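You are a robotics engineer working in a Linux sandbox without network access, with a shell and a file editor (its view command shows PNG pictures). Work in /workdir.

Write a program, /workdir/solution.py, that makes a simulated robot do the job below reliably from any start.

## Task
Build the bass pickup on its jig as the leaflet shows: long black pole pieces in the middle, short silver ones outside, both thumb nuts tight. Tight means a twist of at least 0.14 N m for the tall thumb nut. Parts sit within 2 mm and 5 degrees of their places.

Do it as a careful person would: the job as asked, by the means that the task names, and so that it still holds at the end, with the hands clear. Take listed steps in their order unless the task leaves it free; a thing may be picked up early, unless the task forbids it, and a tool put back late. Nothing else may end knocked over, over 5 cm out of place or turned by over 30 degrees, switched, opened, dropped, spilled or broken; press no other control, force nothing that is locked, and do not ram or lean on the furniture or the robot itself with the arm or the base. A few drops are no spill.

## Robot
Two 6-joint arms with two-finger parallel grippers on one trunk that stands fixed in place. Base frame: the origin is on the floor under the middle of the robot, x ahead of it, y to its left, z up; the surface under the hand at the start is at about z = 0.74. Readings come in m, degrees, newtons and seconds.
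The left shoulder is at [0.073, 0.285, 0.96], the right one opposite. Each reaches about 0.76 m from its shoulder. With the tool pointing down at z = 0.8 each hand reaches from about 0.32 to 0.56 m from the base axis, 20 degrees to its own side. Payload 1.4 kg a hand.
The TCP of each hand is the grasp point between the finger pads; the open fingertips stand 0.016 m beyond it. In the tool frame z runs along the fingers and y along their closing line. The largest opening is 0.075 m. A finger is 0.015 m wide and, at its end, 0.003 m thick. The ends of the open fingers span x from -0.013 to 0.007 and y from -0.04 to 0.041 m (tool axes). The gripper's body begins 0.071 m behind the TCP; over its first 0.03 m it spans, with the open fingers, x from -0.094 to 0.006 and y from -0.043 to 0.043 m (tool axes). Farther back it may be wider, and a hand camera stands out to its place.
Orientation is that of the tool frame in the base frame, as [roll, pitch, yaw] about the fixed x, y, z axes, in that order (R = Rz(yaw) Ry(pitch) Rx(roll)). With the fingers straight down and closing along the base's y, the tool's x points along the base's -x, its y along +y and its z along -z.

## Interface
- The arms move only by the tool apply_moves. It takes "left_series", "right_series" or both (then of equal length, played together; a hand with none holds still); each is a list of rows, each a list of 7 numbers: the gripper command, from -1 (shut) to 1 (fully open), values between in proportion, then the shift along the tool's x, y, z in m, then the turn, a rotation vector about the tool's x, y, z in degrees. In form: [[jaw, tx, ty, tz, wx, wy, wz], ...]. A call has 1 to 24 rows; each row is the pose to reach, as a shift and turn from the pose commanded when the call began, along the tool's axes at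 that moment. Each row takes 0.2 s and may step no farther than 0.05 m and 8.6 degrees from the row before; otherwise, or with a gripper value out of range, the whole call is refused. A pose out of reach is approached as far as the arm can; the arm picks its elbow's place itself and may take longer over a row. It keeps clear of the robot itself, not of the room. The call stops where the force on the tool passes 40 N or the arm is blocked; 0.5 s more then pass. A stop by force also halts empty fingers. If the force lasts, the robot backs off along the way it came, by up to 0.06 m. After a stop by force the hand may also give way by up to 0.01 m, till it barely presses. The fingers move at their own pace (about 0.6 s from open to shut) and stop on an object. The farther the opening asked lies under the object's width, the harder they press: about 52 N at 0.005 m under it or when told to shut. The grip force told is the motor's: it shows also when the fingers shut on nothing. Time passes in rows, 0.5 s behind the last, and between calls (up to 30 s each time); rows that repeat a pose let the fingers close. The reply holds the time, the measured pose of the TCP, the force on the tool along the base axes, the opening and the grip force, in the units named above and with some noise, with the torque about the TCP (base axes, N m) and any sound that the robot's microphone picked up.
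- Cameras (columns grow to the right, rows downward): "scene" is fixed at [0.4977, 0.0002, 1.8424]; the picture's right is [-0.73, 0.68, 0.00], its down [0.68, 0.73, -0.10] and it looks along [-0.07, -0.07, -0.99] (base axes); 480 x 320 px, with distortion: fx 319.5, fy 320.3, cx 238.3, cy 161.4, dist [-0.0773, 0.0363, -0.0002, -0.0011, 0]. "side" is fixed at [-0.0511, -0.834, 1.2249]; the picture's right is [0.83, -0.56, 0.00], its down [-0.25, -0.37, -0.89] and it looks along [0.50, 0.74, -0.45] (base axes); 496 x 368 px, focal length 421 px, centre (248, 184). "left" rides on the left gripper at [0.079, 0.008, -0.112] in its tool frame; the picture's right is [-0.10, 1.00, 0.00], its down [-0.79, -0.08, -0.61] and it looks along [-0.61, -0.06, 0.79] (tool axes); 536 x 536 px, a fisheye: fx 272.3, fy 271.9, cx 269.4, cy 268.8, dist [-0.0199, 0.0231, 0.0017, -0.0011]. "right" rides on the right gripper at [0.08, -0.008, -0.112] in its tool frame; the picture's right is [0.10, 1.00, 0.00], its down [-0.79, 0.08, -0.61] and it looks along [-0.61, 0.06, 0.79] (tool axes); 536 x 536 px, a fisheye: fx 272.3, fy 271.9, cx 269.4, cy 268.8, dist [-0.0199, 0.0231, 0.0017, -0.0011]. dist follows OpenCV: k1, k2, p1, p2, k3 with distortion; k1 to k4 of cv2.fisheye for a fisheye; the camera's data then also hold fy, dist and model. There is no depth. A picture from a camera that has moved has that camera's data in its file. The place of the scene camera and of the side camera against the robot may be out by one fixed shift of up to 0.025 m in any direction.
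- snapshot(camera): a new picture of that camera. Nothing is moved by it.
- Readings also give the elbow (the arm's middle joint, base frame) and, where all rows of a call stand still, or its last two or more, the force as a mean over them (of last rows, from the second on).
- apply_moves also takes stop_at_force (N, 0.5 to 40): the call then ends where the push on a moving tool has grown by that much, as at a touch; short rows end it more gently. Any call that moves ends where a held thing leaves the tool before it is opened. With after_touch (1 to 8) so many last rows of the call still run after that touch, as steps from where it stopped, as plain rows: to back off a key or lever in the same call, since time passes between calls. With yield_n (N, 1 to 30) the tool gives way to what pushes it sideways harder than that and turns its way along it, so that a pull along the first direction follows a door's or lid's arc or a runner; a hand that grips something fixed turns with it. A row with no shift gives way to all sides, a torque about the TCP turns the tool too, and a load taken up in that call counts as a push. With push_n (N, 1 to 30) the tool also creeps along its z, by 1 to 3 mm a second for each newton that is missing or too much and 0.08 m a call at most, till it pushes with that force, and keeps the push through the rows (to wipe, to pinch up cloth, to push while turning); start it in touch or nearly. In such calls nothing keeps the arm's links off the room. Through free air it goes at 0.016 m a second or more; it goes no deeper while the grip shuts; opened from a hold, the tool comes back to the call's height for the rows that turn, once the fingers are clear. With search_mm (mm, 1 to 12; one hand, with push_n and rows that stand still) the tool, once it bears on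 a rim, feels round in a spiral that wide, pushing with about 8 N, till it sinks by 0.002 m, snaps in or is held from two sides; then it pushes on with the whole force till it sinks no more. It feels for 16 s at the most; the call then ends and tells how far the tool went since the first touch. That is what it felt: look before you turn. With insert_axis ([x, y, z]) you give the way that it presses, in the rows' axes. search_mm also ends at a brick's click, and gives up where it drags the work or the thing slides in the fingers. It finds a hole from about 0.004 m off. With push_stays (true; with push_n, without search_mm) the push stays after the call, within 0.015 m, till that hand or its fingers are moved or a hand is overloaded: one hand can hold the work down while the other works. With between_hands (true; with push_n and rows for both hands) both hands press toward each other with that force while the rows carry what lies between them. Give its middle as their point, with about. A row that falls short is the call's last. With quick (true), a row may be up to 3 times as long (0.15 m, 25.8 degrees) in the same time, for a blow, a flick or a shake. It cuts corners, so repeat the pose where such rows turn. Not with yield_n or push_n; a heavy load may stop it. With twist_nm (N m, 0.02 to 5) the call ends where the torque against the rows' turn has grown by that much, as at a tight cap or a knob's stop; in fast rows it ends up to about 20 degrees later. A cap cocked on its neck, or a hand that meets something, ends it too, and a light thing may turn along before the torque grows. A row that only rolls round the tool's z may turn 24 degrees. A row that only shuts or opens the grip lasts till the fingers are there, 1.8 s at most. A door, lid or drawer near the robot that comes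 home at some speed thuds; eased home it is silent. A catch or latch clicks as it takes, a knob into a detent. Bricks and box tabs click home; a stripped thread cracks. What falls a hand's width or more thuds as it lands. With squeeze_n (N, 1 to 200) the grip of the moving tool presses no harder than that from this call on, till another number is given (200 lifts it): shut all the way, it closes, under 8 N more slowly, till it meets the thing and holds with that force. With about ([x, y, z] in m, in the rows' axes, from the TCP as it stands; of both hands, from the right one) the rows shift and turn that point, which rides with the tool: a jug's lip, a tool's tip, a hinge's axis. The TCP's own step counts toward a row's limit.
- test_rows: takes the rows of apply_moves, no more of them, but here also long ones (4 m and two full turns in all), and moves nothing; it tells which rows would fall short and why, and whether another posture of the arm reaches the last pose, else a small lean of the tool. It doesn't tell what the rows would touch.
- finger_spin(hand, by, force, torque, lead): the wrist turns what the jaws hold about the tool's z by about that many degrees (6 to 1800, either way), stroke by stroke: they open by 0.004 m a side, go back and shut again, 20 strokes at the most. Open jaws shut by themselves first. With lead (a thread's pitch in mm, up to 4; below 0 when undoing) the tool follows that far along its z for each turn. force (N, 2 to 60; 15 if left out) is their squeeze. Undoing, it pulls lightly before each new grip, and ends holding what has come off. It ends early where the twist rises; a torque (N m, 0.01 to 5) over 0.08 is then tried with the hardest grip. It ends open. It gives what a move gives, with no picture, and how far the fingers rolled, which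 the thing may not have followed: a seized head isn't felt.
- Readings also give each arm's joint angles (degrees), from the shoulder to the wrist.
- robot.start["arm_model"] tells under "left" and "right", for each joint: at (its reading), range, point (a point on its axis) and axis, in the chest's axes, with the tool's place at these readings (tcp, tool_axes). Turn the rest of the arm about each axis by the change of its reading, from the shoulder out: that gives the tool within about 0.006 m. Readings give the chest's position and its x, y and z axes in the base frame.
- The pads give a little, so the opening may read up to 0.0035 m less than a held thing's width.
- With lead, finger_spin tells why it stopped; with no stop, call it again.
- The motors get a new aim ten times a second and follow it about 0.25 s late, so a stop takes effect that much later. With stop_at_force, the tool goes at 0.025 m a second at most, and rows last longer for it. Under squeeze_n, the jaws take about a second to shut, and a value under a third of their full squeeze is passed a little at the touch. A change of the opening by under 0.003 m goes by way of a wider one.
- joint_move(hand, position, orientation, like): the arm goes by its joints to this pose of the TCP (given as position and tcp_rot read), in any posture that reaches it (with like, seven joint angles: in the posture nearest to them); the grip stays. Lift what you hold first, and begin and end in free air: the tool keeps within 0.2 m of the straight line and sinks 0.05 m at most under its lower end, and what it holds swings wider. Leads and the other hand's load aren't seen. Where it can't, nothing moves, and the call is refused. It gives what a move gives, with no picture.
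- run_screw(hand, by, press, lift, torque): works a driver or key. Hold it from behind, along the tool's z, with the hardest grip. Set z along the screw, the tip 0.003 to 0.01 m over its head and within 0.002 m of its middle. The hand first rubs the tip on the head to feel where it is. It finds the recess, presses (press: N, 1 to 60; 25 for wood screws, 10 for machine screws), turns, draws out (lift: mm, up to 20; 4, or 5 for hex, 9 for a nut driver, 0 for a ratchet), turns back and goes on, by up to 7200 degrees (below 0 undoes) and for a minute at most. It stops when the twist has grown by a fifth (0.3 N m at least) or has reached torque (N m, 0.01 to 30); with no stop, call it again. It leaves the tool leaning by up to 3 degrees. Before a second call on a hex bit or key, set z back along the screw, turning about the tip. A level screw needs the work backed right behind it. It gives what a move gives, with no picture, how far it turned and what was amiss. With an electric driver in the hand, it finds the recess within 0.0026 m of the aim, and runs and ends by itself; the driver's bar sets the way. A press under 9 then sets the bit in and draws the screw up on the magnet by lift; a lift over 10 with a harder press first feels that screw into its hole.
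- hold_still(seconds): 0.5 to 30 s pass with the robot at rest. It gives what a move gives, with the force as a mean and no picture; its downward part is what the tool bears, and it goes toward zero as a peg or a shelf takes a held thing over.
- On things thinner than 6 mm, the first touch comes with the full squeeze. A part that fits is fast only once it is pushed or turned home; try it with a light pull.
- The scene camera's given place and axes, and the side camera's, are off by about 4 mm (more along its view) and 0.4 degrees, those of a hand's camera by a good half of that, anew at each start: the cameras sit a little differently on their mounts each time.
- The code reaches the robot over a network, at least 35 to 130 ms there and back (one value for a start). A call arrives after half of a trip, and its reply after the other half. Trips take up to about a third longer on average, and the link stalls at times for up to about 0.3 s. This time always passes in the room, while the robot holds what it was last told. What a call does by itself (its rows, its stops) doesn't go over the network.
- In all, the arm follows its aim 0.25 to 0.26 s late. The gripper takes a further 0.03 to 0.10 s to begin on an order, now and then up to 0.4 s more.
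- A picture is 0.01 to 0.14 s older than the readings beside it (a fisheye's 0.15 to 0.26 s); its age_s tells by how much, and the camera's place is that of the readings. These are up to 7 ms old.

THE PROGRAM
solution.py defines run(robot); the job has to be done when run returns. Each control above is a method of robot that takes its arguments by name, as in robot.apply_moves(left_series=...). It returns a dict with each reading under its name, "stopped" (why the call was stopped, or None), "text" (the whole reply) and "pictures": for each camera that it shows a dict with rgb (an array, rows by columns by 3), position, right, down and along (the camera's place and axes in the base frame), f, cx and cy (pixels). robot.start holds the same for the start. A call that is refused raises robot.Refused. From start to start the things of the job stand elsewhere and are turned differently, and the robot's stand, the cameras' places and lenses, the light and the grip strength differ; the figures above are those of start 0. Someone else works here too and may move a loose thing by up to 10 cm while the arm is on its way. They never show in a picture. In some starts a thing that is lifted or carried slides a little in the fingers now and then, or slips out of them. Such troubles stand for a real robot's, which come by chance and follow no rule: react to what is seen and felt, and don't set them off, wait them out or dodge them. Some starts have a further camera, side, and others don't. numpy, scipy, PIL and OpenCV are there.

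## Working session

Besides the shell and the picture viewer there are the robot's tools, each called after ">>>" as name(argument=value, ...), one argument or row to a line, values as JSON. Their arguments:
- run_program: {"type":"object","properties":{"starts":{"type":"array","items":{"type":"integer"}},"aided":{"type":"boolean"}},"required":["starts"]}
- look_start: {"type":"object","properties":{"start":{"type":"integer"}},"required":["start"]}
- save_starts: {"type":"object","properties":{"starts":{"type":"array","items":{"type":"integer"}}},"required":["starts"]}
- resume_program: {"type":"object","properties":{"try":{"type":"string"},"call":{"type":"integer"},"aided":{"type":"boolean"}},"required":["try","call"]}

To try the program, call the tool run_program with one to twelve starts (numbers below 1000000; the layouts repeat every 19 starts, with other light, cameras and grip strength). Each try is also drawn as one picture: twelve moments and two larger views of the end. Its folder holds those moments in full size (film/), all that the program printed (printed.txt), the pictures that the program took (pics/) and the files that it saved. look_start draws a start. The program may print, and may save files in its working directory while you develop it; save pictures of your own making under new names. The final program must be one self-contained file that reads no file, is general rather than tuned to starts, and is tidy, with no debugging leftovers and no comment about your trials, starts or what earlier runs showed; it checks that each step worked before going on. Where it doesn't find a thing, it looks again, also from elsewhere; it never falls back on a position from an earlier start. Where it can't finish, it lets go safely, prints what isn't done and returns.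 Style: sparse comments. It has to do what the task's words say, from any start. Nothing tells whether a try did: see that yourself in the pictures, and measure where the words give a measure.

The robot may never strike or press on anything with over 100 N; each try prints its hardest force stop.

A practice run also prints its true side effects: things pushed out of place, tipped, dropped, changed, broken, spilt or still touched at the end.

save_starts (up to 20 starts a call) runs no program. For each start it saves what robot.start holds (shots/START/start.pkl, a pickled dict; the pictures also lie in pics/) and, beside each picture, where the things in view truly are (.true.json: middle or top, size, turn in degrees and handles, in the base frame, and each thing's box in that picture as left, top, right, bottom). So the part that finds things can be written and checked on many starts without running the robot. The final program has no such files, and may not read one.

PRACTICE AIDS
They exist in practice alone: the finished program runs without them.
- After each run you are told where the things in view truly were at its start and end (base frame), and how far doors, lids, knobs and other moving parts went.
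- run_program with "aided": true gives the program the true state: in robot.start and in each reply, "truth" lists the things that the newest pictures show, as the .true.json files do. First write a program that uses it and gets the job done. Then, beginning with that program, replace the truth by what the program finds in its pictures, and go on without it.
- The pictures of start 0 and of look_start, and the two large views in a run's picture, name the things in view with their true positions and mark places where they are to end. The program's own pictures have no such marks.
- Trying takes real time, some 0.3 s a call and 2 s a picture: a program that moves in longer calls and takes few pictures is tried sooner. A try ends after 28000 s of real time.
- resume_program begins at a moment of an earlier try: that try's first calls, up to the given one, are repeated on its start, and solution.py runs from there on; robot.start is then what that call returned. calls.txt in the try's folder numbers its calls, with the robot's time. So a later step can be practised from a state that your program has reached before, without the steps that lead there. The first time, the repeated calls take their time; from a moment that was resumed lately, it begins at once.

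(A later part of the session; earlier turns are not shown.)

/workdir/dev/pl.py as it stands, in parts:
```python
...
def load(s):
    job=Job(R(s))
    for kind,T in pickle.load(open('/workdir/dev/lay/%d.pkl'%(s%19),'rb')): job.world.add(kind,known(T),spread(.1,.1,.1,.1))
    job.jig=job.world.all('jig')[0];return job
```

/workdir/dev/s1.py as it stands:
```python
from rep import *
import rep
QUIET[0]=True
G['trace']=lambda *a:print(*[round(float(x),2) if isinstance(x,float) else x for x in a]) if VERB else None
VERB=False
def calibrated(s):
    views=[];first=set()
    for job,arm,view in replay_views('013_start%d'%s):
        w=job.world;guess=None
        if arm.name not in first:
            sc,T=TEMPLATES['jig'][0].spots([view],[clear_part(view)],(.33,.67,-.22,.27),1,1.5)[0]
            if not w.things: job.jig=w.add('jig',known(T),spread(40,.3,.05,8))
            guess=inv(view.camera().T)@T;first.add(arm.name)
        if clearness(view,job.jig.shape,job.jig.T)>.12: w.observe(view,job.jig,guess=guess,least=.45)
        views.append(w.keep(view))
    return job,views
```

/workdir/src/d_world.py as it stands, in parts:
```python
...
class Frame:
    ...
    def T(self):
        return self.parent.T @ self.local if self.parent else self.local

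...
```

```bash
cd /workdir/runs; for s in 0 17; do grep -v "   see" 021_start$s/dbg.txt | grep -E "MISHAP|DONE|way|search_at|found|  !" | cut -c1-260 | sed -n '20,52p'; echo; done
```

```text
  30 way plate(329,-12,8.1,71,6.8) <right w34@39 p10 y180 o48 c0.1> <right w34@39 p10 y180 o48 c0.3> False
  53 DONE 0 plate
  54 way spacer(465,117,14.2,93,0.0) <right w8@0 p35 y0 o22 c2.0> <right w8@0 p35 y0 o22 c1.2> False
  90 DONE 1 spacer
  91 way spacer(462,181,14.2,93,0.2) <left w8@0 p35 y180 o22 c0.7> <left w8@0 p35 y0 o22 c1.7> False
 118 DONE 2 spacer
 119 way bar(607,-28,-0.4,54,0.1) <right w21@0 p35 y0 o35 c2.2> <right w21@0 p35 y180 o35 c1.1> False
 148 DONE 3 bar
 149 way coil(328,78,0.2,116,0.1) <right w21@0 p15 y0 o35 c0.1> <right w21@0 p15 y180 o35 c0.4> False
 178 DONE 4 coil
 179 way coil(465,298,0.1,90,0.1) <left w21@0 p5 y0 o35 c0.0> <left w21@0 p5 y0 o35 c0.0> (array([0.29, 0.13]), np.float64(0.0))
 201 way coil(286,126,-0.0,0,0.1) <right w21@0 p-15 y180 o35 c0.3> <right w21@0 p-15 y0 o30 c1.1> False
 204   ! apply_moves None ["right hand out of reach, approached as far as the arm can: row 7 (row 7: the arm would meet the robot's body; short by 0.011 m and 1.0 degrees)"]
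 206   ! apply_moves None ["right hand out of reach, approached as far as the arm can: row 1 (row 1: the arm would meet the robot's body; short by 0.016 m and 1.0 degrees)"]
 208   ! apply_moves None ["right hand out of reach, approached as far as the arm can: row 7 (row 7: the arm would meet the robot's body; short by 0.007 m and 0.0 degrees)"]
 210   ! apply_moves None ["right hand out of reach, approached as far as the arm can: row 1 (row 1: the arm would meet the robot's body; short by 0.016 m and 1.0 degrees)"]
 211   ! apply_moves None ["right hand out of reach, approached as far as the arm can: row 1 (row 1: the arm would meet the robot's body; short by 0.015 m and 1.0 degrees)"]
 212   ! apply_moves None ["right hand out of reach, approached as far as the arm can: row 1 (row 1: the arm would meet the robot's body; short by 0.016 m and 2.0 degrees)"]
 213   ! apply_moves None ["right hand out of reach, approached as far as the arm can: row 1 (row 1: the arm would meet the robot's body; short by 0.017 m and 2.0 degrees)"]
 214   ! apply_moves None ["right hand out of reach, approached as far as the arm can: row 1 (row 1: the arm would meet the robot's body; short by 0.017 m and 2.0 degrees)"]
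 215   ! apply_moves None ["right hand out of reach, approached as far as the arm can: row 1 (row 1: the arm would meet the robot's body; short by 0.016 m and 2.0 degrees)"]
 217   ! apply_moves None ["right hand out of reach, approached as far as the arm can: row 1 (row 1: the arm would meet the robot's body; short by 0.016 m and 2.0 degrees)"]
 218   ! apply_moves None ["right hand out of reach, approached as far as the arm can: row 1 (row 1: the arm would meet the robot's body; short by 0.016 m and 2.0 degrees)"]
 219   ! apply_moves None ["right hand out of reach, approached as far as the arm can: row 1 (row 1: the arm would meet the robot's body; short by 0.016 m and 2.0 degrees)"]
 220   ! apply_moves None ["right hand out of reach, approached as far as the arm can: row 1 (row 1: the arm would meet the robot's body; short by 0.017 m and 2.0 degrees)"]
 221   ! apply_moves None ["right hand out of reach, approached as far as the arm can: row 1 (row 1: the arm would meet the robot's body; short by 0.016 m and 2.0 degrees)"]
 222   ! apply_moves None ["right hand out of reach, approached as far as the arm can: row 1 (row 1: the arm would meet the robot's body; short by 0.016 m and 2.0 degrees)"]
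 224   ! apply_moves None ["right hand out of reach, approached as far as the arm can: row 1 (row 1: the arm would meet the robot's body; short by 0.017 m and 2.0 degrees)"]
 225   ! apply_moves None ["right hand out of reach, approached as far as the arm can: row 1 (row 1: the arm would meet the robot's body; short by 0.016 m and 2.0 degrees)"]
 226   ! apply_moves None ["right hand out of reach, approached as far as the arm can: row 1 (row 1: the arm would meet the robot's body; short by 0.019 m and 2.0 degrees)"]
 227   ! apply_moves None ["right hand out of reach, approached as far as the arm can: row 1 (row 1: the arm would meet the robot's body; short by 0.016 m and 2.0 degrees)"]
 228   ! apply_moves None ["right hand out of reach, approached as far as the arm can: row 1 (row 1: the arm would meet the robot's body; short by 0.016 m and 2.0 degrees)"]
 229   ! apply_moves None ["right hand out of reach, approached as far as the arm can: row 1 (row 1: the arm would meet the robot's body; short by 0.016 m and 2.0 degrees)"]

  31 way plate(598,46,3.6,87,7.9) <left w2@39 p35 y0 o16 c1.0> <left w2@39 p35 y0 o16 c0.7> (array([ 0.31, -0.02]), np.float64(59.99999999999999))
  54 way plate(309,-24,-0.1,60,0.0) <right w34@39 p5 y180 o48 c0.0> <right w34@39 p5 y180 o48 c0.0> False
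  81 DONE 0 plate
  82 way spacer(437,93,14.1,90,0.2) <right w8@0 p30 y0 o22 c1.0> <right w8@0 p30 y0 o22 c1.0> False
 118 DONE 1 spacer
 119 way spacer(437,158,14.5,90,0.2) <left w8@0 p20 y180 o22 c0.2> <left w8@0 p20 y0 o22 c1.1> False
 147 DONE 2 spacer
 148 way bar(560,-111,-0.3,56,0.1) <right w21@0 p25 y0 o35 c0.8> <right w21@0 p25 y180 o35 c0.7> False
 191 DONE 3 bar
 192 way coil(267,72,0.2,8,0.1) <right w21@0 p10 y0 o35 c0.0> <right w21@0 p10 y180 o35 c0.2> False
 197   ! apply_moves None ["right hand out of reach, approached as far as the arm can: row 2 (row 2: the arm would meet the robot's body; short by 0.007 m and 0.0 degrees)"]
 199   ! apply_moves None ["right hand out of reach, approached as far as the arm can: row 1 (row 1: the arm would meet the robot's body; short by 0.01 m and 1.0 degrees)"]
 200   ! apply_moves None ["right hand out of reach, approached as far as the arm can: row 1 (row 1: the arm would meet the robot's body; short by 0.008 m and 0.0 degrees)"]
 201   ! apply_moves None ["right hand out of reach, approached as far as the arm can: row 1 (row 1: the arm would meet the robot's body; short by 0.009 m and 1.0 degrees)"]
 202   ! apply_moves None ["right hand out of reach, approached as far as the arm can: row 1 (row 1: the arm would meet the robot's body; short by 0.009 m and 1.0 degrees)"]
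 203   ! apply_moves None ["right hand out of reach, approached as far as the arm can: row 1 (row 1: the arm would meet the robot's body; short by 0.009 m and 1.0 degrees)"]
 204   ! apply_moves None ["right hand out of reach, approached as far as the arm can: row 1 (row 1: the arm would meet the robot's body; short by 0.009 m and 1.0 degrees)"]
 206   ! apply_moves None ["right hand out of reach, approached as far as the arm can: row 1 (row 1: the arm would meet the robot's body; short by 0.009 m and 1.0 degrees)"]
 207   ! apply_moves None ["right hand out of reach, approached as far as the arm can: row 1 (row 1: the arm would meet the robot's body; short by 0.009 m and 1.0 degrees)"]
 208   ! apply_moves None ["right hand out of reach, approached as far as the arm can: row 1 (row 1: the arm would meet the robot's body; short by 0.009 m and 1.0 degrees)"]
 209   ! apply_moves None ["right hand out of reach, approached as far as the arm can: row 1 (row 1: the arm would meet the robot's body; short by 0.01 m and 1.0 degrees)"]
 210   ! apply_moves None ["right hand out of reach, approached as far as the arm can: row 1 (row 1: the arm would meet the robot's body; short by 0.01 m and 1.0 degrees)"]
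 211   ! apply_moves None ["right hand out of reach, approached as far as the arm can: row 1 (row 1: the arm would meet the robot's body; short by 0.009 m and 1.0 degrees)"]
 213   ! apply_moves None ["right hand out of reach, approached as far as the arm can: row 1 (row 1: the arm would meet the robot's body; short by 0.009 m and 1.0 degrees)"]
 214   ! apply_moves None ["right hand out of reach, approached as far as the arm can: row 1 (row 1: the arm would meet the robot's body; short by 0.01 m and 1.0 degrees)"]
 215   ! apply_moves None ["right hand out of reach, approached as far as the arm can: row 1 (row 1: the arm would meet the robot's body; short by 0.009 m and 1.0 degrees)"]
 216   ! apply_moves None ["right hand out of reach, approached as far as the arm can: row 1 (row 1: the arm would meet the robot's body; short by 0.009 m and 1.0 degrees)"]
 217   ! apply_moves None ["right hand out of reach, approached as far as the arm can: row 1 (row 1: the arm would meet the robot's body; short by 0.01 m and 1.0 degrees)"]
 218   ! apply_moves None ["right hand out of reach, approached as far as the arm can: row 1 (row 1: the arm would meet the robot's body; short by 0.01 m and 1.0 degrees)"]
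 220   ! apply_moves None ["right hand out of reach, approached as far as the arm can: row 1 (row 1: the arm would meet the robot's body; short by 0.009 m and 1.0 degrees)"]
 221   ! apply_moves None ["right hand out of reach, approached as far as the arm can: row 1 (row 1: the arm would meet the robot's body; short by 0.009 m and 1.0 degrees)"]
 222   ! apply_moves None ["right hand out of reach, approached as far as the arm can: row 1 (row 1: the arm would meet the robot's body; short by 0.009 m and 1.0 degrees)"]
 223   ! apply_moves None ["right hand out of reach, approached as far as the arm can: row 1 (row 1: the arm would meet the robot's body; short by 0.009 m and 1.0 degrees)"]
```

```bash
cd /workdir/dev; sed -n '/^ 456 way/,/^ 506 tap/p' ../runs/021_start13/dbg.txt | cut -c1-190 | head -50; python3 ov.py 021_start13 472 476 484 486 506 534 -z 2.6 -b 185,140,355,280
```

```text
 456 way short pole(476,-195,5.1,118,0.5) <right w10@0 p25 y165 o24 c0.3> <right w10@0 p25 y-45 o24 c0.8> False
 460    see 458 r rack:0.60(3.6,1.8) shortpole:0.46(0.2,0.1)
 462    see 460 r rack:0.63(0.7,0.1) shortpole:0.51(0.1,0.1)
 465    see 462 r rack:0.65(0.2,0.0) shortpole:0.49(0.1,0.1)
 468    see 465 r rack:0.63(1.7,0.2) shortpole:0.55(0.1,0.1)
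 471    see 468 r rack:0.66(1.8,0.2) shortpole:0.53(0.1,0.1)
 471    see 471 r rack:0.65(1.0,0.2) shortpole:0.45(0.1,0.1)
 471 grasp [-1.69  0.29 -0.03 -0.23  0.42  0.45]
 472 width 8.1
 476    see 474 r shortpole:0.69(0.2,0.1)
 478    see 476 r jig:0.73(0.4,0.1) plate:0.50(0.2,0.0) coil:0.57(0.1,0.0) coil:0.44(0.1,0.0) shortpole**:0.77(1.0,2.5)
 478    see 478 r jig:0.73(0.1,0.0) plate:0.52(0.2,0.0) coil:0.54(0.1,0.0) coil:0.39(0.1,0.0) shortpole:0.71(0.4,0.2)
 478 aim [-0.46 -2.35  9.26 -0.08 -0.18 -0.63] [ 5.75  3.53 -1.98 -0.03 -0.92  0.07]
 480    see 480 r jig:0.71(0.7,0.1) plate:0.50(0.2,0.0) coil:0.51(0.1,0.0) coil:0.37(0.1,0.0) shortpole:0.75(0.3,0.2)
 480 aim [ 0.51 -0.17  3.9   0.85 -0.21 -2.84] [ 1.31  0.12  0.25 -0.75 -0.24  0.32]
 482    see 482 r jig:0.71(0.2,0.0) plate:0.51(0.2,0.0) coil:0.50(0.1,0.0) coil:0.38(0.1,0.0) shortpole:0.75(0.2,0.1)
 482 aim [ 2.1  -0.33  4.31  0.87 -0.69 -2.84] [-1.12  0.36  0.08 -0.77  0.25  0.32]
 486    see 486 r jig:0.71(1.0,0.1) plate:0.49(0.2,0.0) coil:0.50(0.1,0.0) coil:0.38(0.1,0.0) shortpole:0.77(0.2,0.1)
 486 tap [ 1.63 -0.33  2.7   0.91 -0.61 -2.84] False
 488    see 488 r jig:0.71(0.4,0.0) plate:0.53(0.2,0.0) coil:0.51(0.0,0.0) coil:0.40(0.1,0.0) shortpole:0.78(0.2,0.1)
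 488 aim [ 1.47 -0.27  3.12  0.97 -0.79 -2.85] [-0.71  0.31  0.58 -0.84  0.5   0.32]
 492    see 492 r jig:0.71(0.9,0.1) plate:0.51(0.2,0.0) coil:0.49(0.0,0.0) coil:0.41(0.1,0.0) shortpole:0.77(0.1,0.1)
 492 tap [ 1.84 -0.37  3.03  0.85 -0.94 -2.84] False
 494    see 494 r jig:0.70(0.3,0.0) plate:0.51(0.2,0.0) coil:0.52(0.0,0.0) coil:0.44(0.1,0.0) shortpole:0.79(0.1,0.1)
 494 aim [ 1.79 -0.34  3.25  0.9  -1.04 -2.82] [-1.18  0.42  0.52 -0.78  0.76  0.31]
 496    see 496 r jig:0.71(0.5,0.1) plate:0.51(0.2,0.0) coil:0.48(0.0,0.0) coil:0.43(0.1,0.0) shortpole:0.76(0.1,0.1)
 496 aim [-0.34 -0.05  4.13  0.97 -0.79 -2.81] [ 2.86 -0.1   0.15 -0.85  0.38  0.31]
 498    see 498 r jig:0.72(0.1,0.0) plate:0.51(0.2,0.0) coil:0.50(0.0,0.0) coil:0.44(0.1,0.0) shortpole:0.74(0.1,0.1)
 498 aim [ 2.73 -0.2   4.82  0.92 -1.49 -2.78] [-1.9   0.12 -0.13 -0.82  1.07  0.31]
 500    see 500 r jig:0.72(0.2,0.1) plate:0.51(0.2,0.0) coil:0.52(0.0,0.0) coil:0.41(0.1,0.0) shortpole:0.76(0.1,0.1)
 500 aim [-0.85 -0.44  4.61  0.77 -0.8  -2.39] [ 3.98  0.53 -0.04 -0.69  0.33  0.27]
 502    see 502 r jig:0.72(0.8,0.1) plate:0.50(0.2,0.0) coil:0.48(0.0,0.0) coil:0.39(0.1,0.0) shortpole:0.75(0.1,0.0)
 502 aim [ 2.42  0.28  5.86  0.91 -1.52 -2.23] [-0.83 -0.72 -0.57 -0.82  0.98  0.25]
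 506    see 506 r jig:0.72(0.6,0.1) plate:0.53(0.2,0.0) coil:0.48(0.1,0.0) coil:0.44(0.0,0.0) shortpole:0.76(0.1,0.0)
 506 tap [ 1.62  0.23  3.37  0.9  -1.21 -2.23] False
```

View /workdir/v/a.png

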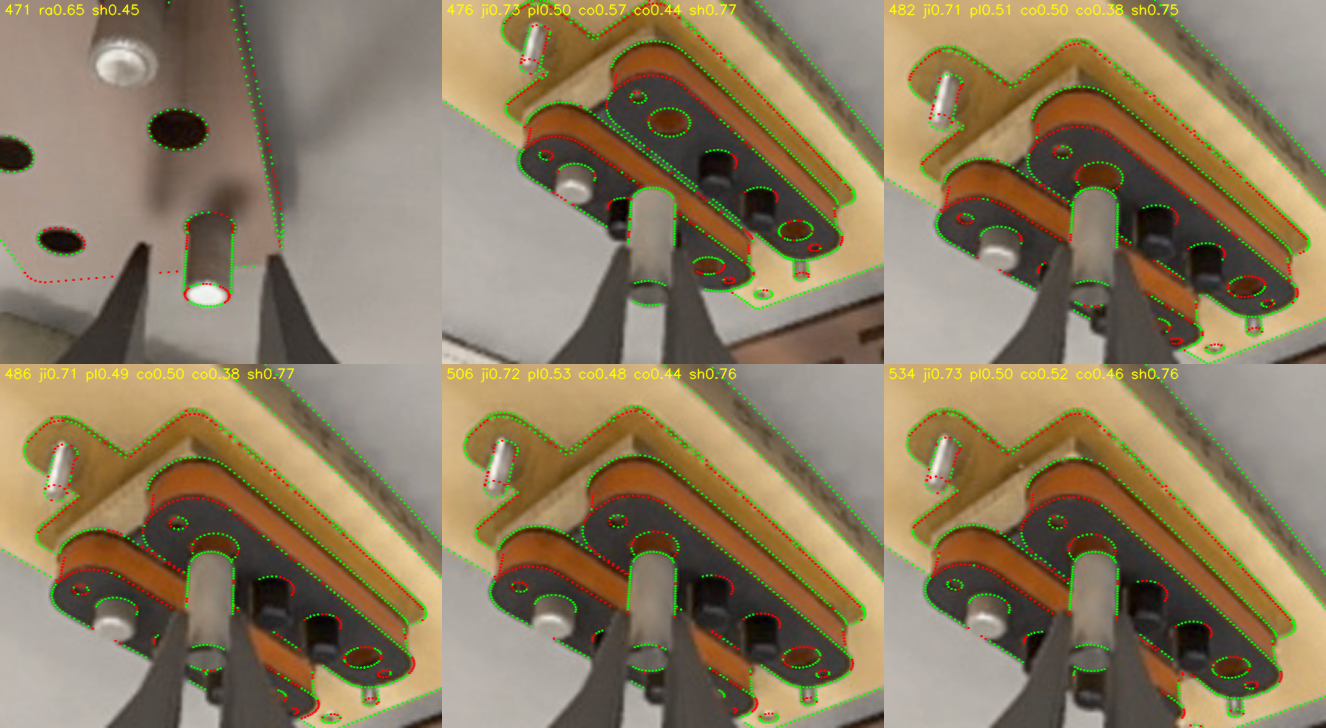

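```bash
cd /workdir/dev; cat pl.py p10.py base.py fake.py; ls lay ../shots; ls ../shots/4; python3 -c "
import json;d=json.load(open('/workdir/shots/4/pics/000_scene.true.json')) if __import__('os').path.exists('/workdir/shots/4/pics/000_scene.true.json') else None;print(str(d)[:1500])"
```

```text
import pickle,os,sys,numpy as np
os.makedirs('/tmp/fake_start0',exist_ok=True);os.chdir('/tmp/fake_start0')
G={'__name__':'sol'};exec(open('/workdir/solution.py').read(),G);globals().update({k:v for k,v in G.items() if not k.startswith('__')})
class R:
    def __init__(s,n): s.start=pickle.load(open(f'/workdir/shots/{n%19}/start.pkl','rb'))
def load(s):
    job=Job(R(s))
    for kind,T in pickle.load(open('/workdir/dev/lay/%d.pkl'%(s%19),'rb')): job.world.add(kind,known(T),spread(.1,.1,.1,.1))
    job.jig=job.world.all('jig')[0];return job
from pl import *
job=load(0)
P=(-50,-40,-30,-20,-10,0,10,20,30,40,50);print(' '*20,*['%6d'%p for p in P])
for jx,jy in ((.55,-.03),(.55,.12),(.5,0.02),(.5,-.03),(.5,.07),(.5,-.08),(.45,0.02),(.45,.12)):
    for name,yaws in (('along y',(90,-90)),):
        row=[]
        for pitch in P:
            best=(-1,0)
            for arm in job.arms:
                for yaw in yaws:
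                    T=frame((jx,jy,.775),downward(yaw,pitch));q=arm.ideal(T)
                    if arm.margin(T)>2 and q[2]>best[0]: best=(q[2],arm.margin(T))
            row.append('%3.0f/%2.0f'%best)
        print('%5.2f %5.2f'%(jx,jy),name,*row)
import numpy as np, cv2, json, pickle, glob
from scipy.spatial.transform import Rotation as Rot
np.set_printoptions(precision=4,suppress=True,linewidth=160)
def loadpic(f):
    c=json.load(open(f.replace('.png','.json'))); c['rgb']=cv2.imread(f)[...,::-1].copy(); return c
def camT(c):
    R=np.array([c['right'],c['down'],c['along']],float).T
    u,_,vt=np.linalg.svd(R); T=np.eye(4);T[:3,:3]=u@vt;T[:3,3]=c['position'];return T
def projc(c,P):
    x,y,z=P[...,0],P[...,1],P[...,2]
    fx=c['f'];fy=c.get('fy',fx);d=c.get('dist',[0]*5)
    if c.get('model')=='fisheye':
        r=np.hypot(x,y)+1e-12; th=np.arctan2(r,z); t2=th*th
        k=th*(1+t2*(d[0]+t2*(d[1]+t2*(d[2]+t2*d[3]))))/r
        u,v=x*k,y*k
    else:
        a,b=x/z,y/z;r2=a*a+b*b;k=1+r2*(d[0]+r2*(d[1]+r2*d[4]))
        u=a*k+2*d[2]*a*b+d[3]*(r2+2*a*a);v=b*k+d[2]*(r2+2*b*b)+2*d[3]*a*b
    return np.stack([fx*u+c['cx'],fy*v+c['cy']],-1)
def proj(c,P,T=None):
    T=camT(c) if T is None else T
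    return projc(c,(np.asarray(P,float)-T[:3,3])@T[:3,:3])
def ortho(c,z,x0,x1,y0,y1,res,T=None):
    xs=np.arange(x1,x0,-res);ys=np.arange(y1,y0,-res)
    X,Y=np.meshgrid(xs,ys,indexing='ij');uv=proj(c,np.stack([X,Y,X*0+z],-1),T).astype(np.float32)
    return cv2.remap(c['rgb'],uv[...,0],uv[...,1],cv2.INTER_CUBIC)
def save(f,im): cv2.imwrite(f,np.ascontiguousarray(im[...,::-1]))
def grid(ims,cols):
    h=max(i.shape[0] for i in ims); w=max(i.shape[1] for i in ims)
    rows=(len(ims)+cols-1)//cols
    M=np.zeros((rows*h,cols*w,3),np.uint8)
    for k,i in enumerate(ims): M[k//cols*h:k//cols*h+i.shape[0],k%cols*w:k%cols*w+i.shape[1]]=i
    return M
# offline smoke test with a perfect robot that sees nothing
import pickle,os,sys,numpy as np
s=int(sys.argv[1]);os.makedirs(f'/tmp/fake_start{s}',exist_ok=True);os.chdir(f'/tmp/fake_start{s}');os.system('rm -rf dbg.txt ck ov')
G={'__name__':'sol'};exec(open('/workdir/solution.py').read(),G);globals().update({k:v for k,v in G.items() if not k.startswith('__')})
class R:
    class Refused(Exception):pass
    def __init__(s,n):
        s.start=pickle.load(open(f'/workdir/shots/{n%19}/start.pkl','rb'));s.T={h:read_pose(s.start,h) for h in SIDE};s.w={h:.075 for h in SIDE};s.t=0;s.winds=0;s.pics=0;s.calls=0;s.q={h:inverse(SIDE[h],s.T[h]) for h in SIDE};s.c=dict(s.q)
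    def apply_moves(s,**k):
        stopped=None;s.calls+=1
        for h in SIDE:
            rows=k.get(h+'_series')
            if not rows:continue
            assert len(rows)<=24;prev=np.eye(4)
            for r in rows:
                T=twist(np.r_[r[1:4],np.array(r[4:])*DEG]);d=untwist(inv(prev)@T);prev=T
                s.follow(h,s.T[h]@T,2)
                assert k.get('quick') or norm(d[:3])<=.05 and norm(d[3:])<=8.6*DEG,(d,rows)
            s.follow(h,s.T[h]@T,6);s.T[h]=s.T[h]@T;w=.0375*(1+rows[-1][0]);s.w[h]=max(w,s.hold[h]);s.t+=.2*len(rows)+.6
            if 'twist_nm' in k:
                s.winds+=1
                if s.winds>18: stopped='twist';s.T[h]=forward(SIDE[h],s.q[h])[0];s.c[h]=s.q[h]
        r={'stopped':stopped,'text':'time_s: 1','time_s':s.t}
        for h in SIDE:
            M=forward(SIDE[h],s.q[h])[0];r[h+'_position']=M[:3,3];r[h+'_tcp_rot']=Rotation.from_matrix(M[:3,:3]).as_euler('xyz',degrees=True);r[h+'_gripper_width']=s.w[h]
            r[h+'_joint angles']=np.insert(s.q[h],2,0);r[h+'_force']=[0,0,0];r[h+'_moment']=[0,0,0]
        return r
    def follow(s,h,T,n):
        g=inverse(SIDE[h],T)
        for _ in range(n): s.c[h]=s.c[h]+(g-s.c[h])*.6;s.q[h]=np.clip(s.q[h],s.c[h]-FRICTION*.85,s.c[h]+FRICTION*.85)
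    def finger_spin(s,**k): return s.apply_moves()
    def snapshot(s,camera):
        p=dict(s.start['pictures'][camera]);s.pics+=1
        if camera in SIDE:p['rgb']=p['rgb']*0+100
        return {'pictures':{camera:p},'truth':[]}
def survey(job):
    for kind,T in pickle.load(open('/workdir/dev/lay/%d.pkl'%(s%19),'rb')): job.world.add(kind,known(T),spread(.1,.1,.1,.1))
    job.jig=job.world.all('jig')[0]
    for arm in job.arms[::-1]: job.park(arm)
    for arm in job.arms:
        for yaw, distance in ((25, 0.36), (60, 0.33), (0, 0.33)): job.view_from(arm, (0.47, -0.05 * arm.side), yaw * arm.side, 0, distance)
        for spot, yaw, pitch, distance in TOUR:
            job.view_from(arm, np.array(spot) * [1, -arm.side] if spot else job.jig.centre, -yaw * arm.side, pitch, distance)
Job.survey=survey;World.observe=lambda *a,**k:0.7
_pick=Job.pick
def pick(job,thing,grip): r.hold[grip.arm.name]=grip.hold.style.width*MM;r.winds=0;_pick(job,thing,grip)
Job.pick=pick
r=R(s);r.hold={h:0 for h in SIDE};G['run'](r);print(s,'time',round(r.t),'calls',r.calls,'pics',r.pics)
../shots:
0
1
10
11
12
13
14
15
16
17
18
2
3
4
5
6
7
8
9

lay:
0.pkl
1.pkl
10.pkl
13.pkl
15.pkl
16.pkl
17.pkl
2.pkl
3.pkl
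5.pkl
7.pkl
8.pkl
9.pkl
pics
start.pkl
{'time_s': 0.0, 'things': [{'name': 'pickup base plate', 'centre': [0.559, -0.023, 0.749], 'size': [0.137, 0.059, 0.019], 'yaw': 48.0, 'tilt': 0, 'foot_top_z': [0.74, 0.759], 'box': [198, 150, 225, 192]}, {'name': 'ferrite bar', 'centre': [0.325, -0.111, 0.743], 'size': [0.069, 0.021, 0.006], 'yaw': 38.0, 'tilt': 0, 'foot_top_z': [0.74, 0.746], 'box': [259, 106, 274, 127]}, {'name': 'maple spacer', 'centre': [0.437, 0.207, 0.757], 'size': [0.008, 0.048, 0.006], 'yaw': 0.0, 'tilt': 0, 'foot_top_z': [0.754, 0.76], 'box': [274, 214, 283, 230]}, {'name': 'pickup coil', 'centre': [0.618, 0.246, 0.746], 'size': [0.09, 0.021, 0.013], 'yaw': 83.0, 'tilt': 0, 'foot_top_z': [0.74, 0.753], 'box': [221, 245, 236, 276]}, {'name': 'maple spacer', 'centre': [0.437, 0.142, 0.757], 'size': [0.008, 0.048, 0.006], 'yaw': 0.0, 'tilt': 0, 'foot_top_z': [0.754, 0.76], 'box': [265, 195, 274, 210]}, {'name': 'pickup coil', 'centre': [0.353, 0.247, 0.746], 'size': [0.09, 0.021, 0.013], 'yaw': 63.0, 'tilt': 0, 'foot_top_z': [0.74, 0.753], 'box': [305, 208, 313, 238]}, {'name': 'short pole piece', 'centre': [0.529, -0.17, 0.757], 'size': [0.01, 0.01, 0.025], 'yaw': -66.0, 'tilt': 0, 'foot_top_z': [0.745, 0.77]}, {'name': 'long pole piece', 'centre': [0.541, -0.197, 0.759], 'size': [0.01, 0.01, 0.028], 'yaw': -66.0, 'tilt': 0, 'foot_top_z': [0.745, 0.773]}, {'name': 'long pole piece', 'centre': [0.565, -0.252, 0.759], 'size': [0.01, 0.01, 0.028], 'yaw': -66.0, 'tilt': 0, 'foot_top_z': [0.745, 0.773]}, {
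```

```bash
cd /workdir/dev; cat > l1.py <<'E'
import json,glob,numpy as np
for s in range(19):
    th={}
    for f in glob.glob(f'/workdir/shots/{s}/pics/*.true.json'):
        for t in json.load(open(f))['things']: th[(t['name'],tuple(t['centre']))]=t
    out=[]
    for (n,c),t in sorted(th.items()):
        if 'pole piece' in n and 'rack' not in n and abs(t['foot_top_z'][0]-.745)<.001: continue
        n=n.split()[-1] if 'piece' not in n or 'rack' in n else n.split()[0]
        if n in('spacer',) and abs(t['foot_top_z'][0]-.754)<.001: continue
        out.append('%s(%d,%d,y%d%s%s)'%(n,c[0]*1e3,c[1]*1e3,t['yaw'],',t%d'%t['tilt'] if t.get('tilt') else '',',z%d'%(t['foot_top_z'][0]*1e3-740) if t['foot_top_z'][0]>.741 else ''))
    print(s,' '.join(out))
E
python3 l1.py
```

```text
0 bar(607,-28,y-126) plate(330,-14,y71,t7) coil(328,77,y-64) coil(464,296,y-90) shell(690,-354,y54) short(405,-171,y-15) nut(423,-515,y-147)
1 bar(653,276,y135) plate(419,369,y-103) coil(530,326,y-48) coil(573,41,y85) shell(251,-178,y-138) nut(533,-316,y-18)
2 bar(387,16,y153) plate(360,251,y-98,t17) coil(340,265,y-105) coil(484,310,y23) shell(611,-241,y-45) nut(460,-397,y-59)
3 bar(566,537,y-127) plate(433,447,y55) coil(416,120,y-8) coil(662,195,y62) shell(641,30,y93) nut(509,-225,y-174)
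4 bar(325,-111,y38) plate(559,-23,y48) coil(353,247,y63) coil(618,246,y83) board(500,175,y-90) shell(317,9,y-100) rack(563,-204,y-66) nut(405,-400,y-66) nut(450,-349,y-12)
5 bar(556,-78,y-175) long(373,-52,y-10) plate(443,399,y52) coil(294,345,y105) coil(553,192,y71) shell(590,-433,y-78) nut(604,-280,y31)
6 bar(351,84,y75) plate(337,252,y-39) coil(516,427,y151) coil(643,476,y22) shell(537,-174,y-122) nut(291,-205,y-128)
7 bar(316,370,y-7) plate(587,491,y-24) coil(212,325,y-7) coil(718,471,y9) shell(348,-206,y-92) nut(415,-268,y121)
8 bar(621,228,y144,t15,z6) long(675,-22,y-24) plate(311,167,y93) coil(343,96,y39) coil(740,236,y84) shell(395,-105,y-179) nut(623,-305,y143)
9 bar(426,195,y7) long(525,-196,y33) plate(459,443,y-77) coil(324,416,y-94) coil(366,93,y-148) shell(612,-53,y69) nut(346,-222,y-65)
10 bar(371,289,y-123) plate(368,-3,y148,z13) coil(341,-9,y-147) coil(639,48,y24) shell(570,-156,y-107) nut(431,-325,y-138)
11 bar(650,-83,y-89) long(419,5,y-9) plate(533,456,y113) coil(398,168,y78) coil(572,65,y-113) shell(602,-234,y-75) nut(420,-339,y50)
12 bar(333,341,y-16) plate(575,326,y100) coil(293,205,y-128) coil(314,28,y-101) shell(337,-191,y-128) nut(443,-355,y-5)
13 bar(616,-17,y-9) plate(408,235,y-95) coil(382,476,y-47) coil(653,389,y156) shell(461,-321,y158) nut(364,-227,y-53)
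14 bar(641,414,y66) plate(404,117,y-136) coil(365,500,y59) coil(492,602,y-156) shell(541,-295,y-66) nut(329,-275,y25)
15 bar(311,45,y129) plate(569,419,y-125) coil(382,210,y33) coil(424,391,y124) shell(585,-98,y-146) short(306,-165,y-20,t90) nut(474,-314,y66)
16 bar(336,-30,y-165) plate(636,289,y-85,t21) coil(298,152,y-39) coil(615,369,y-19) shell(591,25,y145) nut(389,-380,y34)
17 bar(559,-110,y56) plate(599,46,y-93,t8) coil(267,72,y-172) coil(412,238,y-8) shell(565,-391,y-69) nut(269,-404,y-151)
18 bar(320,-51,y-34) plate(546,345,y88) coil(251,130,y3) coil(337,299,y178) shell(564,-228,y-51) nut(623,-504,y137)
```

```bash
cd /workdir/dev; cat s2.py sall.sh rep.py; ls ../runs/*/layout.pkl | wc -l; ls -d ../runs/*/rec | tr '\n' ' '; python3 - <<'E'
import pickle,glob,numpy as np
for f in sorted(glob.glob('lay/*.pkl')):
    L=pickle.load(open(f,'rb'));print(f,len(L),[k for k,T in L if k in('jig',)],[np.round(T[:2,3],2) for k,T in L if k=='jig'])
E
```

```text
import s1
from s1 import *
def survey(s):
    job,views=calibrated(s);s1.VERB=True;t0=time.time()
    F=Finder(job.world,views);F.search_leaflet();F.search_all()
    s1.VERB=False;pickle.dump([(t.kind,t.T) for t in job.world.things],open('lay/%d.pkl'%s,'wb'))
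    for t in truths('013_start%d'%s):
        if t['name'] not in KINDS: continue
        k=KINDS[t['name']];c=[x for x in job.world.all(k)];d=min([norm(x.centre-t['centre']) for x in c]+[9])
        if d>.004: print('TRUTH',k,t['centre'],t['tilt'],round(d*1e3,1))
    print('COUNT',s,{k:F.missing(k) for k in LOOKS if F.missing(k)},job.world.all('leaflet'),round(time.time()-t0))
for s in sys.argv[1:]: survey(int(s))
(python3 s2.py 0 1 2 3 5 7 > /tmp/sa.txt 2>&1 &  python3 s2.py 8 9 10 15 16 17 > /tmp/sb.txt 2>&1; wait); cat /tmp/sa.txt /tmp/sb.txt | grep -E "TRUTH|COUNT|Error|line"
cat /tmp/sa.txt /tmp/sb.txt | grep found | sed 's/(.*) / /; s/ pole/pole/' | python3 -c "
import sys,collections,numpy as np
D=collections.defaultdict(list)
for l in sys.stdin: p=l.split();D[p[1]].append(list(map(float,p[2:])))
for k,v in D.items(): print(k,len(v),*[np.percentile(c,[0,10,50,90,100]).round(2) for c in np.array(v).T])"
# replays recorded replies: from rep import *; robot=Replay(dir)
import pickle,os,sys,glob,time,json,numpy as np
G={'__name__':'sol'};exec(open('/workdir/solution.py').read(),G);globals().update({k:v for k,v in G.items() if not k.startswith('__')})
def records(run):
    d=glob.glob('/workdir/runs/'+run)[0]
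    return pickle.load(open(d+'/start.pkl','rb')),[pickle.load(open(f,'rb')) for f in sorted(glob.glob(d+'/rec/*.pkl'))]
class Stub:
    def __init__(s,start): s.start=start
def replay_views(run):
    """yields (job, arm, view) for each hand picture"""
    start,rec=records(run);job=Job(Stub(start))
    for arm in job.arms: arm.find_mount(arm.view(start['pictures'][arm.name]))
    for name,r in rec:
        if name!='snapshot':
            for arm in job.arms:
                q=np.array(r[arm.name+'_joint angles'])[[0,1,3,4,5,6]]
                if np.abs(q-arm.q).max()>0.3: arm.take(r)
        else:
            for arm in job.arms:
                if arm.name in r['pictures']: yield job,arm,arm.view(r['pictures'][arm.name])
def truths(run):
    start,rec=records(run);L=list(start['truth'])
    for name,r in rec: L+=r.get('truth') or []
    return list({(t['name'],tuple(np.round(t['centre'],2))):t for t in L}.values())
18
../runs/013_start0/rec ../runs/013_start1/rec ../runs/013_start10/rec ../runs/013_start15/rec ../runs/013_start16/rec ../runs/013_start17/rec ../runs/013_start2/rec ../runs/013_start3/rec ../runs/013_start5/rec ../runs/013_start7/rec ../runs/013_start8/rec ../runs/013_start9/rec lay/0.pkl 21 ['jig'] [array([ 0.5 , -0.08])]
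lay/1.pkl 21 ['jig'] [array([ 0.45, -0.03])]
lay/10.pkl 20 ['jig'] [array([0.5 , 0.02])]
lay/13.pkl 21 ['jig'] [array([0.5 , 0.07])]
lay/15.pkl 21 ['jig'] [array([0.45, 0.02])]
lay/16.pkl 20 ['jig'] [array([0.45, 0.02])]
lay/17.pkl 20 ['jig'] [array([ 0.45, -0.08])]
lay/2.pkl 20 ['jig'] [array([ 0.5 , -0.03])]
lay/3.pkl 21 ['jig'] [array([0.55, 0.12])]
lay/5.pkl 21 ['jig'] [array([ 0.45, -0.03])]
lay/7.pkl 20 ['jig'] [array([0.45, 0.12])]
lay/8.pkl 20 ['jig'] [array([ 0.55, -0.03])]
lay/9.pkl 21 ['jig'] [array([0.5 , 0.07])]
```

```bash
cd /workdir/runs; grep -l "left the tool" */dbg.txt | while read f; do echo "== $f"; grep -n -B6 -m2 "! apply_moves.*left the tool" $f | grep -E "way|width|left the|aim|tap" | cut -c1-130; done | head -50; echo; cat 021*/dbg.txt | grep -o "joint [0-9] at its end" | sort | uniq -c; grep -H "other arm" 021*/dbg.txt | cut -c1-250; grep -H "at its end" 021*/dbg.txt | cut -c1-230 | awk 'NR%6==0'
```

```text
== 014_start39/dbg.txt
74: 159   ! apply_moves stopped in row 18 (right hand): the held thing left the tool; the commanded pose is now the measured one [
== 015_start0/dbg.txt
147- 191 aim [-17.01  -7.53   0.32  -0.85   3.87  -0.24] [34.28 15.15  1.8   0.72 -4.35  0.24]
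149- 193 aim [-17.13  -7.55   0.35  -0.74   3.74  -0.23] [34.55 15.22  1.78  0.63 -4.2   0.23]
151- 195 aim [-17.18  -7.51   0.23  -0.59   3.37  -0.19] [34.55 15.1   1.86  0.5  -3.78  0.19]
152: 198   ! apply_moves stopped in row 3 (right hand): the held thing left the tool; the commanded pose is now the measured one [
== 015_start2/dbg.txt
26-  41 width 34.0 [ 0.44 -0.22  0.02  0.15  0.18 -0.25]
28:  44   ! apply_moves stopped in row 9 (left hand): the held thing left the tool; the commanded pose is now the measured one ['s
== 021_start6/dbg.txt
249- 295 width 7.9
251: 298   ! apply_moves stopped in row 17 (left hand): the held thing left the tool; the commanded pose is now the measured one [
== 021_start8/dbg.txt
385- 481 aim [ 9.02 -0.91 10.15  3.84  0.07 -0.9 ] [-20.    11.74  -2.35  -2.38  -0.51   1.48]
387- 486 tap [10.29 -1.06 11.83  3.33 -2.53 -1.3 ] False
390- 490 MISHAP the bar has left the fingers
391: 491   ! apply_moves stopped in row 1 (left hand): the held thing left the tool; the commanded pose is now the measured one ['

     48 joint 4 at its end
     13 joint 6 at its end
021_start0/dbg.txt: 288   ! apply_moves None ['left hand out of reach, approached as far as the arm can: row 10 (row 10: the arm would meet the other arm; short by 0.005 m and 1.0 degrees)']
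021_start0/dbg.txt: 291   ! apply_moves None ['right hand out of reach, approached as far as the arm can: row 6 (row 6: the arm would meet the other arm; short by 0.041 m and 8.0 degrees)']
021_start0/dbg.txt: 302   ! apply_moves None ['right hand out of reach, approached as far as the arm can: row 1 (row 1: joint 6 at its end (1 is at the shoulder); short by 0.018 m and 2.0 degrees)']
021_start0/dbg.txt: 348   ! apply_moves None ['right hand out of reach, approached as far as the arm can: row 1 (row 1: joint 6 at its end (1 is at the shoulder); short by 0.016 m and 1.0 degrees)']
021_start0/dbg.txt: 394   ! apply_moves None ['right hand out of reach, approached as far as the arm can: row 1 (row 1: joint 4 at its end (1 is at the shoulder); short by 0.033 m and 7.0 degrees)']
021_start0/dbg.txt: 411   ! apply_moves None ['right hand out of reach, approached as far as the arm can: row 1 (row 1: joint 4 at its end (1 is at the shoulder); short by 0.02 m and 1.0 degrees)']
021_start0/dbg.txt: 456   ! apply_moves None ['right hand out of reach, approached as far as the arm can: row 1 (row 1: joint 4 at its end (1 is at the shoulder); short by 0.032 m and 6.0 degrees)']
021_start0/dbg.txt: 473   ! apply_moves None ['right hand out of reach, approached as far as the arm can: row 1 (row 1: joint 4 at its end (1 is at the shoulder); short by 0.031 m and 7.0 degrees)']
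021_start0/dbg.txt: 483   ! apply_moves None ['right hand out of reach, approached as far as the arm can: row 1 (row 1: joint 4, 6 at its end (1 is at the shoulder); short by 0.017 m and 6.0 degrees)']
021_start0/dbg.txt: 497   ! apply_moves None ['right hand out of reach, approached as far as the arm can: row 1 (row 1: joint 4, 6 at its end (1 is at the shoulder); short by 0.036 m and 5.0 degrees)']
021_start0/dbg.txt: 513   ! apply_moves None ['right hand out of reach, approached as far as the arm can: row 1 (row 1: joint 4 at its end (1 is at the shoulder); short by 0.02 m and 7.0 degrees)']
021_start0/dbg.txt: 579   ! apply_moves None ['right hand out of reach, approached as far as the arm can: row 3 (row 3: joint 4 at its end (1 is at the shoulder); short by 0.022 m and 5.0 degrees)']
021_start0/dbg.txt: 601   ! apply_moves None ['right hand out of reach, approached as far as the arm can: row 4 (row 4: joint 4 at its end (1 is at the shoulder); short by 0.03 m and 8.0 degrees)']
```

```bash
cd /workdir/runs; for s in 2 13 15; do echo "== $s"; grep -E " wind | nut [0-9]|way nut|strokes" 021_start$s/dbg.txt | python3 -c "
import sys,re
o=[]
for l in sys.stdin:
    if 'way' in l or 'strokes' in l: o.append('\n'+l.strip()[:110]+'\n')
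    elif ' wind ' in l:
        m=re.findall(r'\[([^\]]*)\]',l); mo=[float(x) for x in m[-1].replace(',',' ').split()]
        o.append(('S' if 'stopped' in l else '')+'%.2f'%mo[2]+('(w0)' if float(l.split()[-1])<10 else ''))
    else: o.append('[h%s]'%l.split()[-1])
print(' '.join(o))"; done; grep -h "probe" 021_start2/dbg.txt | cut -c1-120 | head -32
```

```text
== 2

481 way nut(507,-386,-0.2,0,0.1) <right w20@0 p20 y0 o34 c0.2> <right w20@0 p20 y-15 o34 c0.4> False
 
507 strokes -135.0 0.0
 0.05 [h5.67] 0.03 0.05 0.04 [h4.91] 0.03 0.03 0.03 [h3.93] 0.02 -0.02 0.03 [h2.99] 0.06 0.02 0.04 [h2.09] 0.00 0.08 0.08 [h1.18] S-0.02 [h1.2] S-0.19 [h1.15] 
619 way nut(460,-397,-0.1,0,0.0) <right w20@0 p30 y60 o34 c0.5> <right w20@0 p30 y-15 o34 c1.7> False
 
662 way nut(469,-402,5.7,163,77.4) <right w20@0 p-35 y180 o34 c1.1> <right w20@0 p-35 y105 o34 c1.3> (array([ 
 
712 way nut(311,-125,-0.0,106,0.0) <left w20@0 p25 y-165 o34 c0.3> <left w20@0 p25 y-75 o34 c0.7> False
 
736 strokes -187.5 -52.5
 0.03 [h5.66] 0.06 0.04 0.07 [h4.81] 0.05 0.05 0.04 [h3.8] 0.06 0.02 0.03(w0) [h3.01] -0.03 0.01(w0) 0.03 [h2.28] 0.02 0.02 0.07 [h1.26] S-0.13 [h1.03] S-0.11 [h1.16]
== 13

722 way nut(364,-227,0.0,0,0.1) <right w20@0 p30 y-15 o34 c0.5> <right w20@0 p30 y-15 o34 c1.1> False
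 
745 strokes -120.0 15.0
 0.02 [h5.37] 0.01 0.07 0.04 [h4.48] 0.03 0.07 0.06 [h3.55] 0.03 0.04 0.08 [h2.79] 0.06 0.05 S0.01 [h1.78] S0.10 [h1.6] 
832 way nut(551,-131,-0.1,0,0.1) <right w20@0 p45 y-30 o34 c1.3> <right w20@0 p45 y0 o34 c3.0> False
 
855 strokes -90.0 0.0
 0.04 [h5.24] 0.06 0.04 0.01 [h4.57] 0.06 0.05 0.04 [h3.8] 0.03 0.15 S-0.06 [h3.79] 0.02 0.04 0.04 [h2.75] 0.07 0.01 -0.01 [h2.29] 0.02 S-0.06 [h2.14] 0.08 [h1.81] S-0.07 [h1.98] -0.01 -0.01 [h1.25] 0.04 0.03 0.03 [h0.64] 0.02(w0) -0.01 S-0.10 [h0.39] S-0.07 [h0.47]
== 15

536 way nut(475,-316,-0.2,0,0.1) <right w20@0 p15 y0 o34 c0.1> <right w20@0 p15 y-15 o34 c0.1> False
 
563 strokes -120.0 15.0
 0.03 [h5.64] 0.05 0.06 0.01 [h4.68] 0.08 0.00 0.06 [h3.9] 0.05 0.02 0.04 [h3.03] 0.03 0.02 0.07 [h2.07] 0.06 0.05 0.05 [h1.12] S-0.14 [h1.13] S-0.04 [h0.94] 
660 way nut(535,-410,-0.1,0,0.0) <right w20@0 p30 y30 o34 c0.5> <right w20@0 p30 y0 o34 c0.9> False
 
710 strokes -112.5 22.5
 0.08 [h5.22] 0.05 0.05 0.05 [h4.25] 0.06 0.05 0.05 [h3.47] 0.01 0.05 0.01 [h2.44] 0.02 0.04 0.04 [h1.57] 0.01 0.06 0.04 [h0.71] S-0.05 [h0.61] S-0.22 [h0.56]
 603 probe 2 2.27 [-0.13 -0.67  1.42 -1.85 -0.76  2.9 ] [-0.04, -0.21, 0.09] 18.5
 604 probe 4 4.49 [-0.08 -0.65  1.36 -1.78 -0.57  2.73] [-0.01, -0.12, 0.11] 18.5
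 605 probe 6 6.41 [-0.06 -0.72  1.51 -1.94 -0.42  2.85] [-0.16, -0.07, 0.08] 18.5
 606 probe 8 8.51 [-0.04 -0.67  1.38 -1.83 -0.22  2.76] [-0.13, -0.17, 0.11] 18.5
 607 probe 10 10.74 [-0.05 -0.56  1.17 -1.59 -0.12  2.48] [0.1, 0.03, 0.11] 18.5
 608 probe 12 12.01 [-0.02 -0.64  1.33 -1.85  0.05  3.24] [-0.08, -0.12, 0.23] 18.5
 609 probe 14 13.71 [ 0.06 -0.7   1.43 -2.    0.29  3.62] [0.0, -0.04, 0.28] 17.9
 610 probe 16 15.61 [ 0.07 -0.64  1.29 -1.86  0.44  3.7 ] [-0.05, -0.05, 0.3] 17.9
 611 probe 18 17.47 [ 0.06 -0.6   1.24 -1.83  0.62  3.87] [-0.06, -0.06, 0.33] 17.9
 612 probe 20 19.38 [ 0.15 -0.64  1.32 -1.93  0.82  4.04] [-0.05, 0.0, 0.38] 17.9
 613 probe 22 21.37 [ 0.14 -0.7   1.44 -2.06  0.92  4.12] [-0.07, -0.03, 0.4] 17.9
 614 probe 24 23.43 [ 0.1  -0.83  1.68 -2.27  0.92  4.13] [-0.03, -0.04, 0.42] 17.9
 615 probe 26 25.26 [ 0.14 -0.32  0.6  -1.2   1.06  4.2 ] [-0.07, 0.05, 0.46] 17.9
 616 probe 28 27.11 [ 0.17 -0.34  0.73 -1.35  1.18  4.38] [-0.04, -0.02, 0.45] 18.0
 617 probe 30 30.85 [ 0.11 -0.52  1.03 -1.46  0.81  2.75] [0.09, -0.26, 0.14] 18.4
 847 probe 2 0.45 [-0.02 -0.49  2.09 -2.48 -0.22 -2.57] [0.02, 0.02, 0.13] 18.4
 848 probe 4 2.26 [ 0.08 -0.44  1.95 -2.44 -0.43 -2.8 ] [-0.01, -0.05, 0.2] 18.4
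 849 probe 6 4.2 [-0.03 -0.3   1.73 -2.3  -0.6  -2.93] [-0.04, -0.09, 0.2] 18.5
 850 probe 8 6.44 [-0.03 -0.46  2.04 -2.55 -0.65 -2.75] [-0.09, -0.08, 0.17] 18.6
 851 probe 10 8.03 [-0.09 -0.54  2.2  -2.77 -0.87 -3.22] [-0.16, -0.1, 0.23] 18.6
 852 probe 12 10.05 [-0.13 -0.48  2.03 -2.59 -1.03 -3.2 ] [-0.16, -0.11, 0.2] 18.6
 853 probe 14 11.91 [-0.12 -0.56  2.25 -2.85 -1.1  -3.43] [-0.11, -0.09, 0.27] 18.6
 854 probe 16 14.25 [-0.07 -0.55  2.28 -2.83 -1.05 -3.09] [-0.13, -0.11, 0.25] 18.5
 855 probe 18 15.99 [-0.12 -0.21  1.57 -2.17 -1.21 -3.25] [-0.16, -0.09, 0.28] 18.5
 856 probe 20 17.88 [-0.15 -0.2   1.57 -2.19 -1.35 -3.38] [-0.11, -0.08, 0.33] 18.5
 857 probe 22 19.91 [-0.16 -0.14  1.45 -2.04 -1.36 -3.33] [-0.08, -0.09, 0.29] 18.5
 858 probe 24 21.73 [-0.14 -0.14  1.43 -2.05 -1.34 -3.47] [-0.13, -0.1, 0.32] 18.5
 859 probe 26 23.49 [-0.15 -0.23  1.53 -2.11 -1.43 -3.72] [-0.1, -0.04, 0.34] 18.5
 860 probe 28 25.33 [-0.14 -0.26  1.61 -2.19 -1.42 -3.86] [-0.11, -0.04, 0.4] 18.5
 861 probe 30 27.32 [-0.11 -0.27  1.64 -2.2  -1.32 -3.83] [-0.14, -0.04, 0.4] 18.5
```

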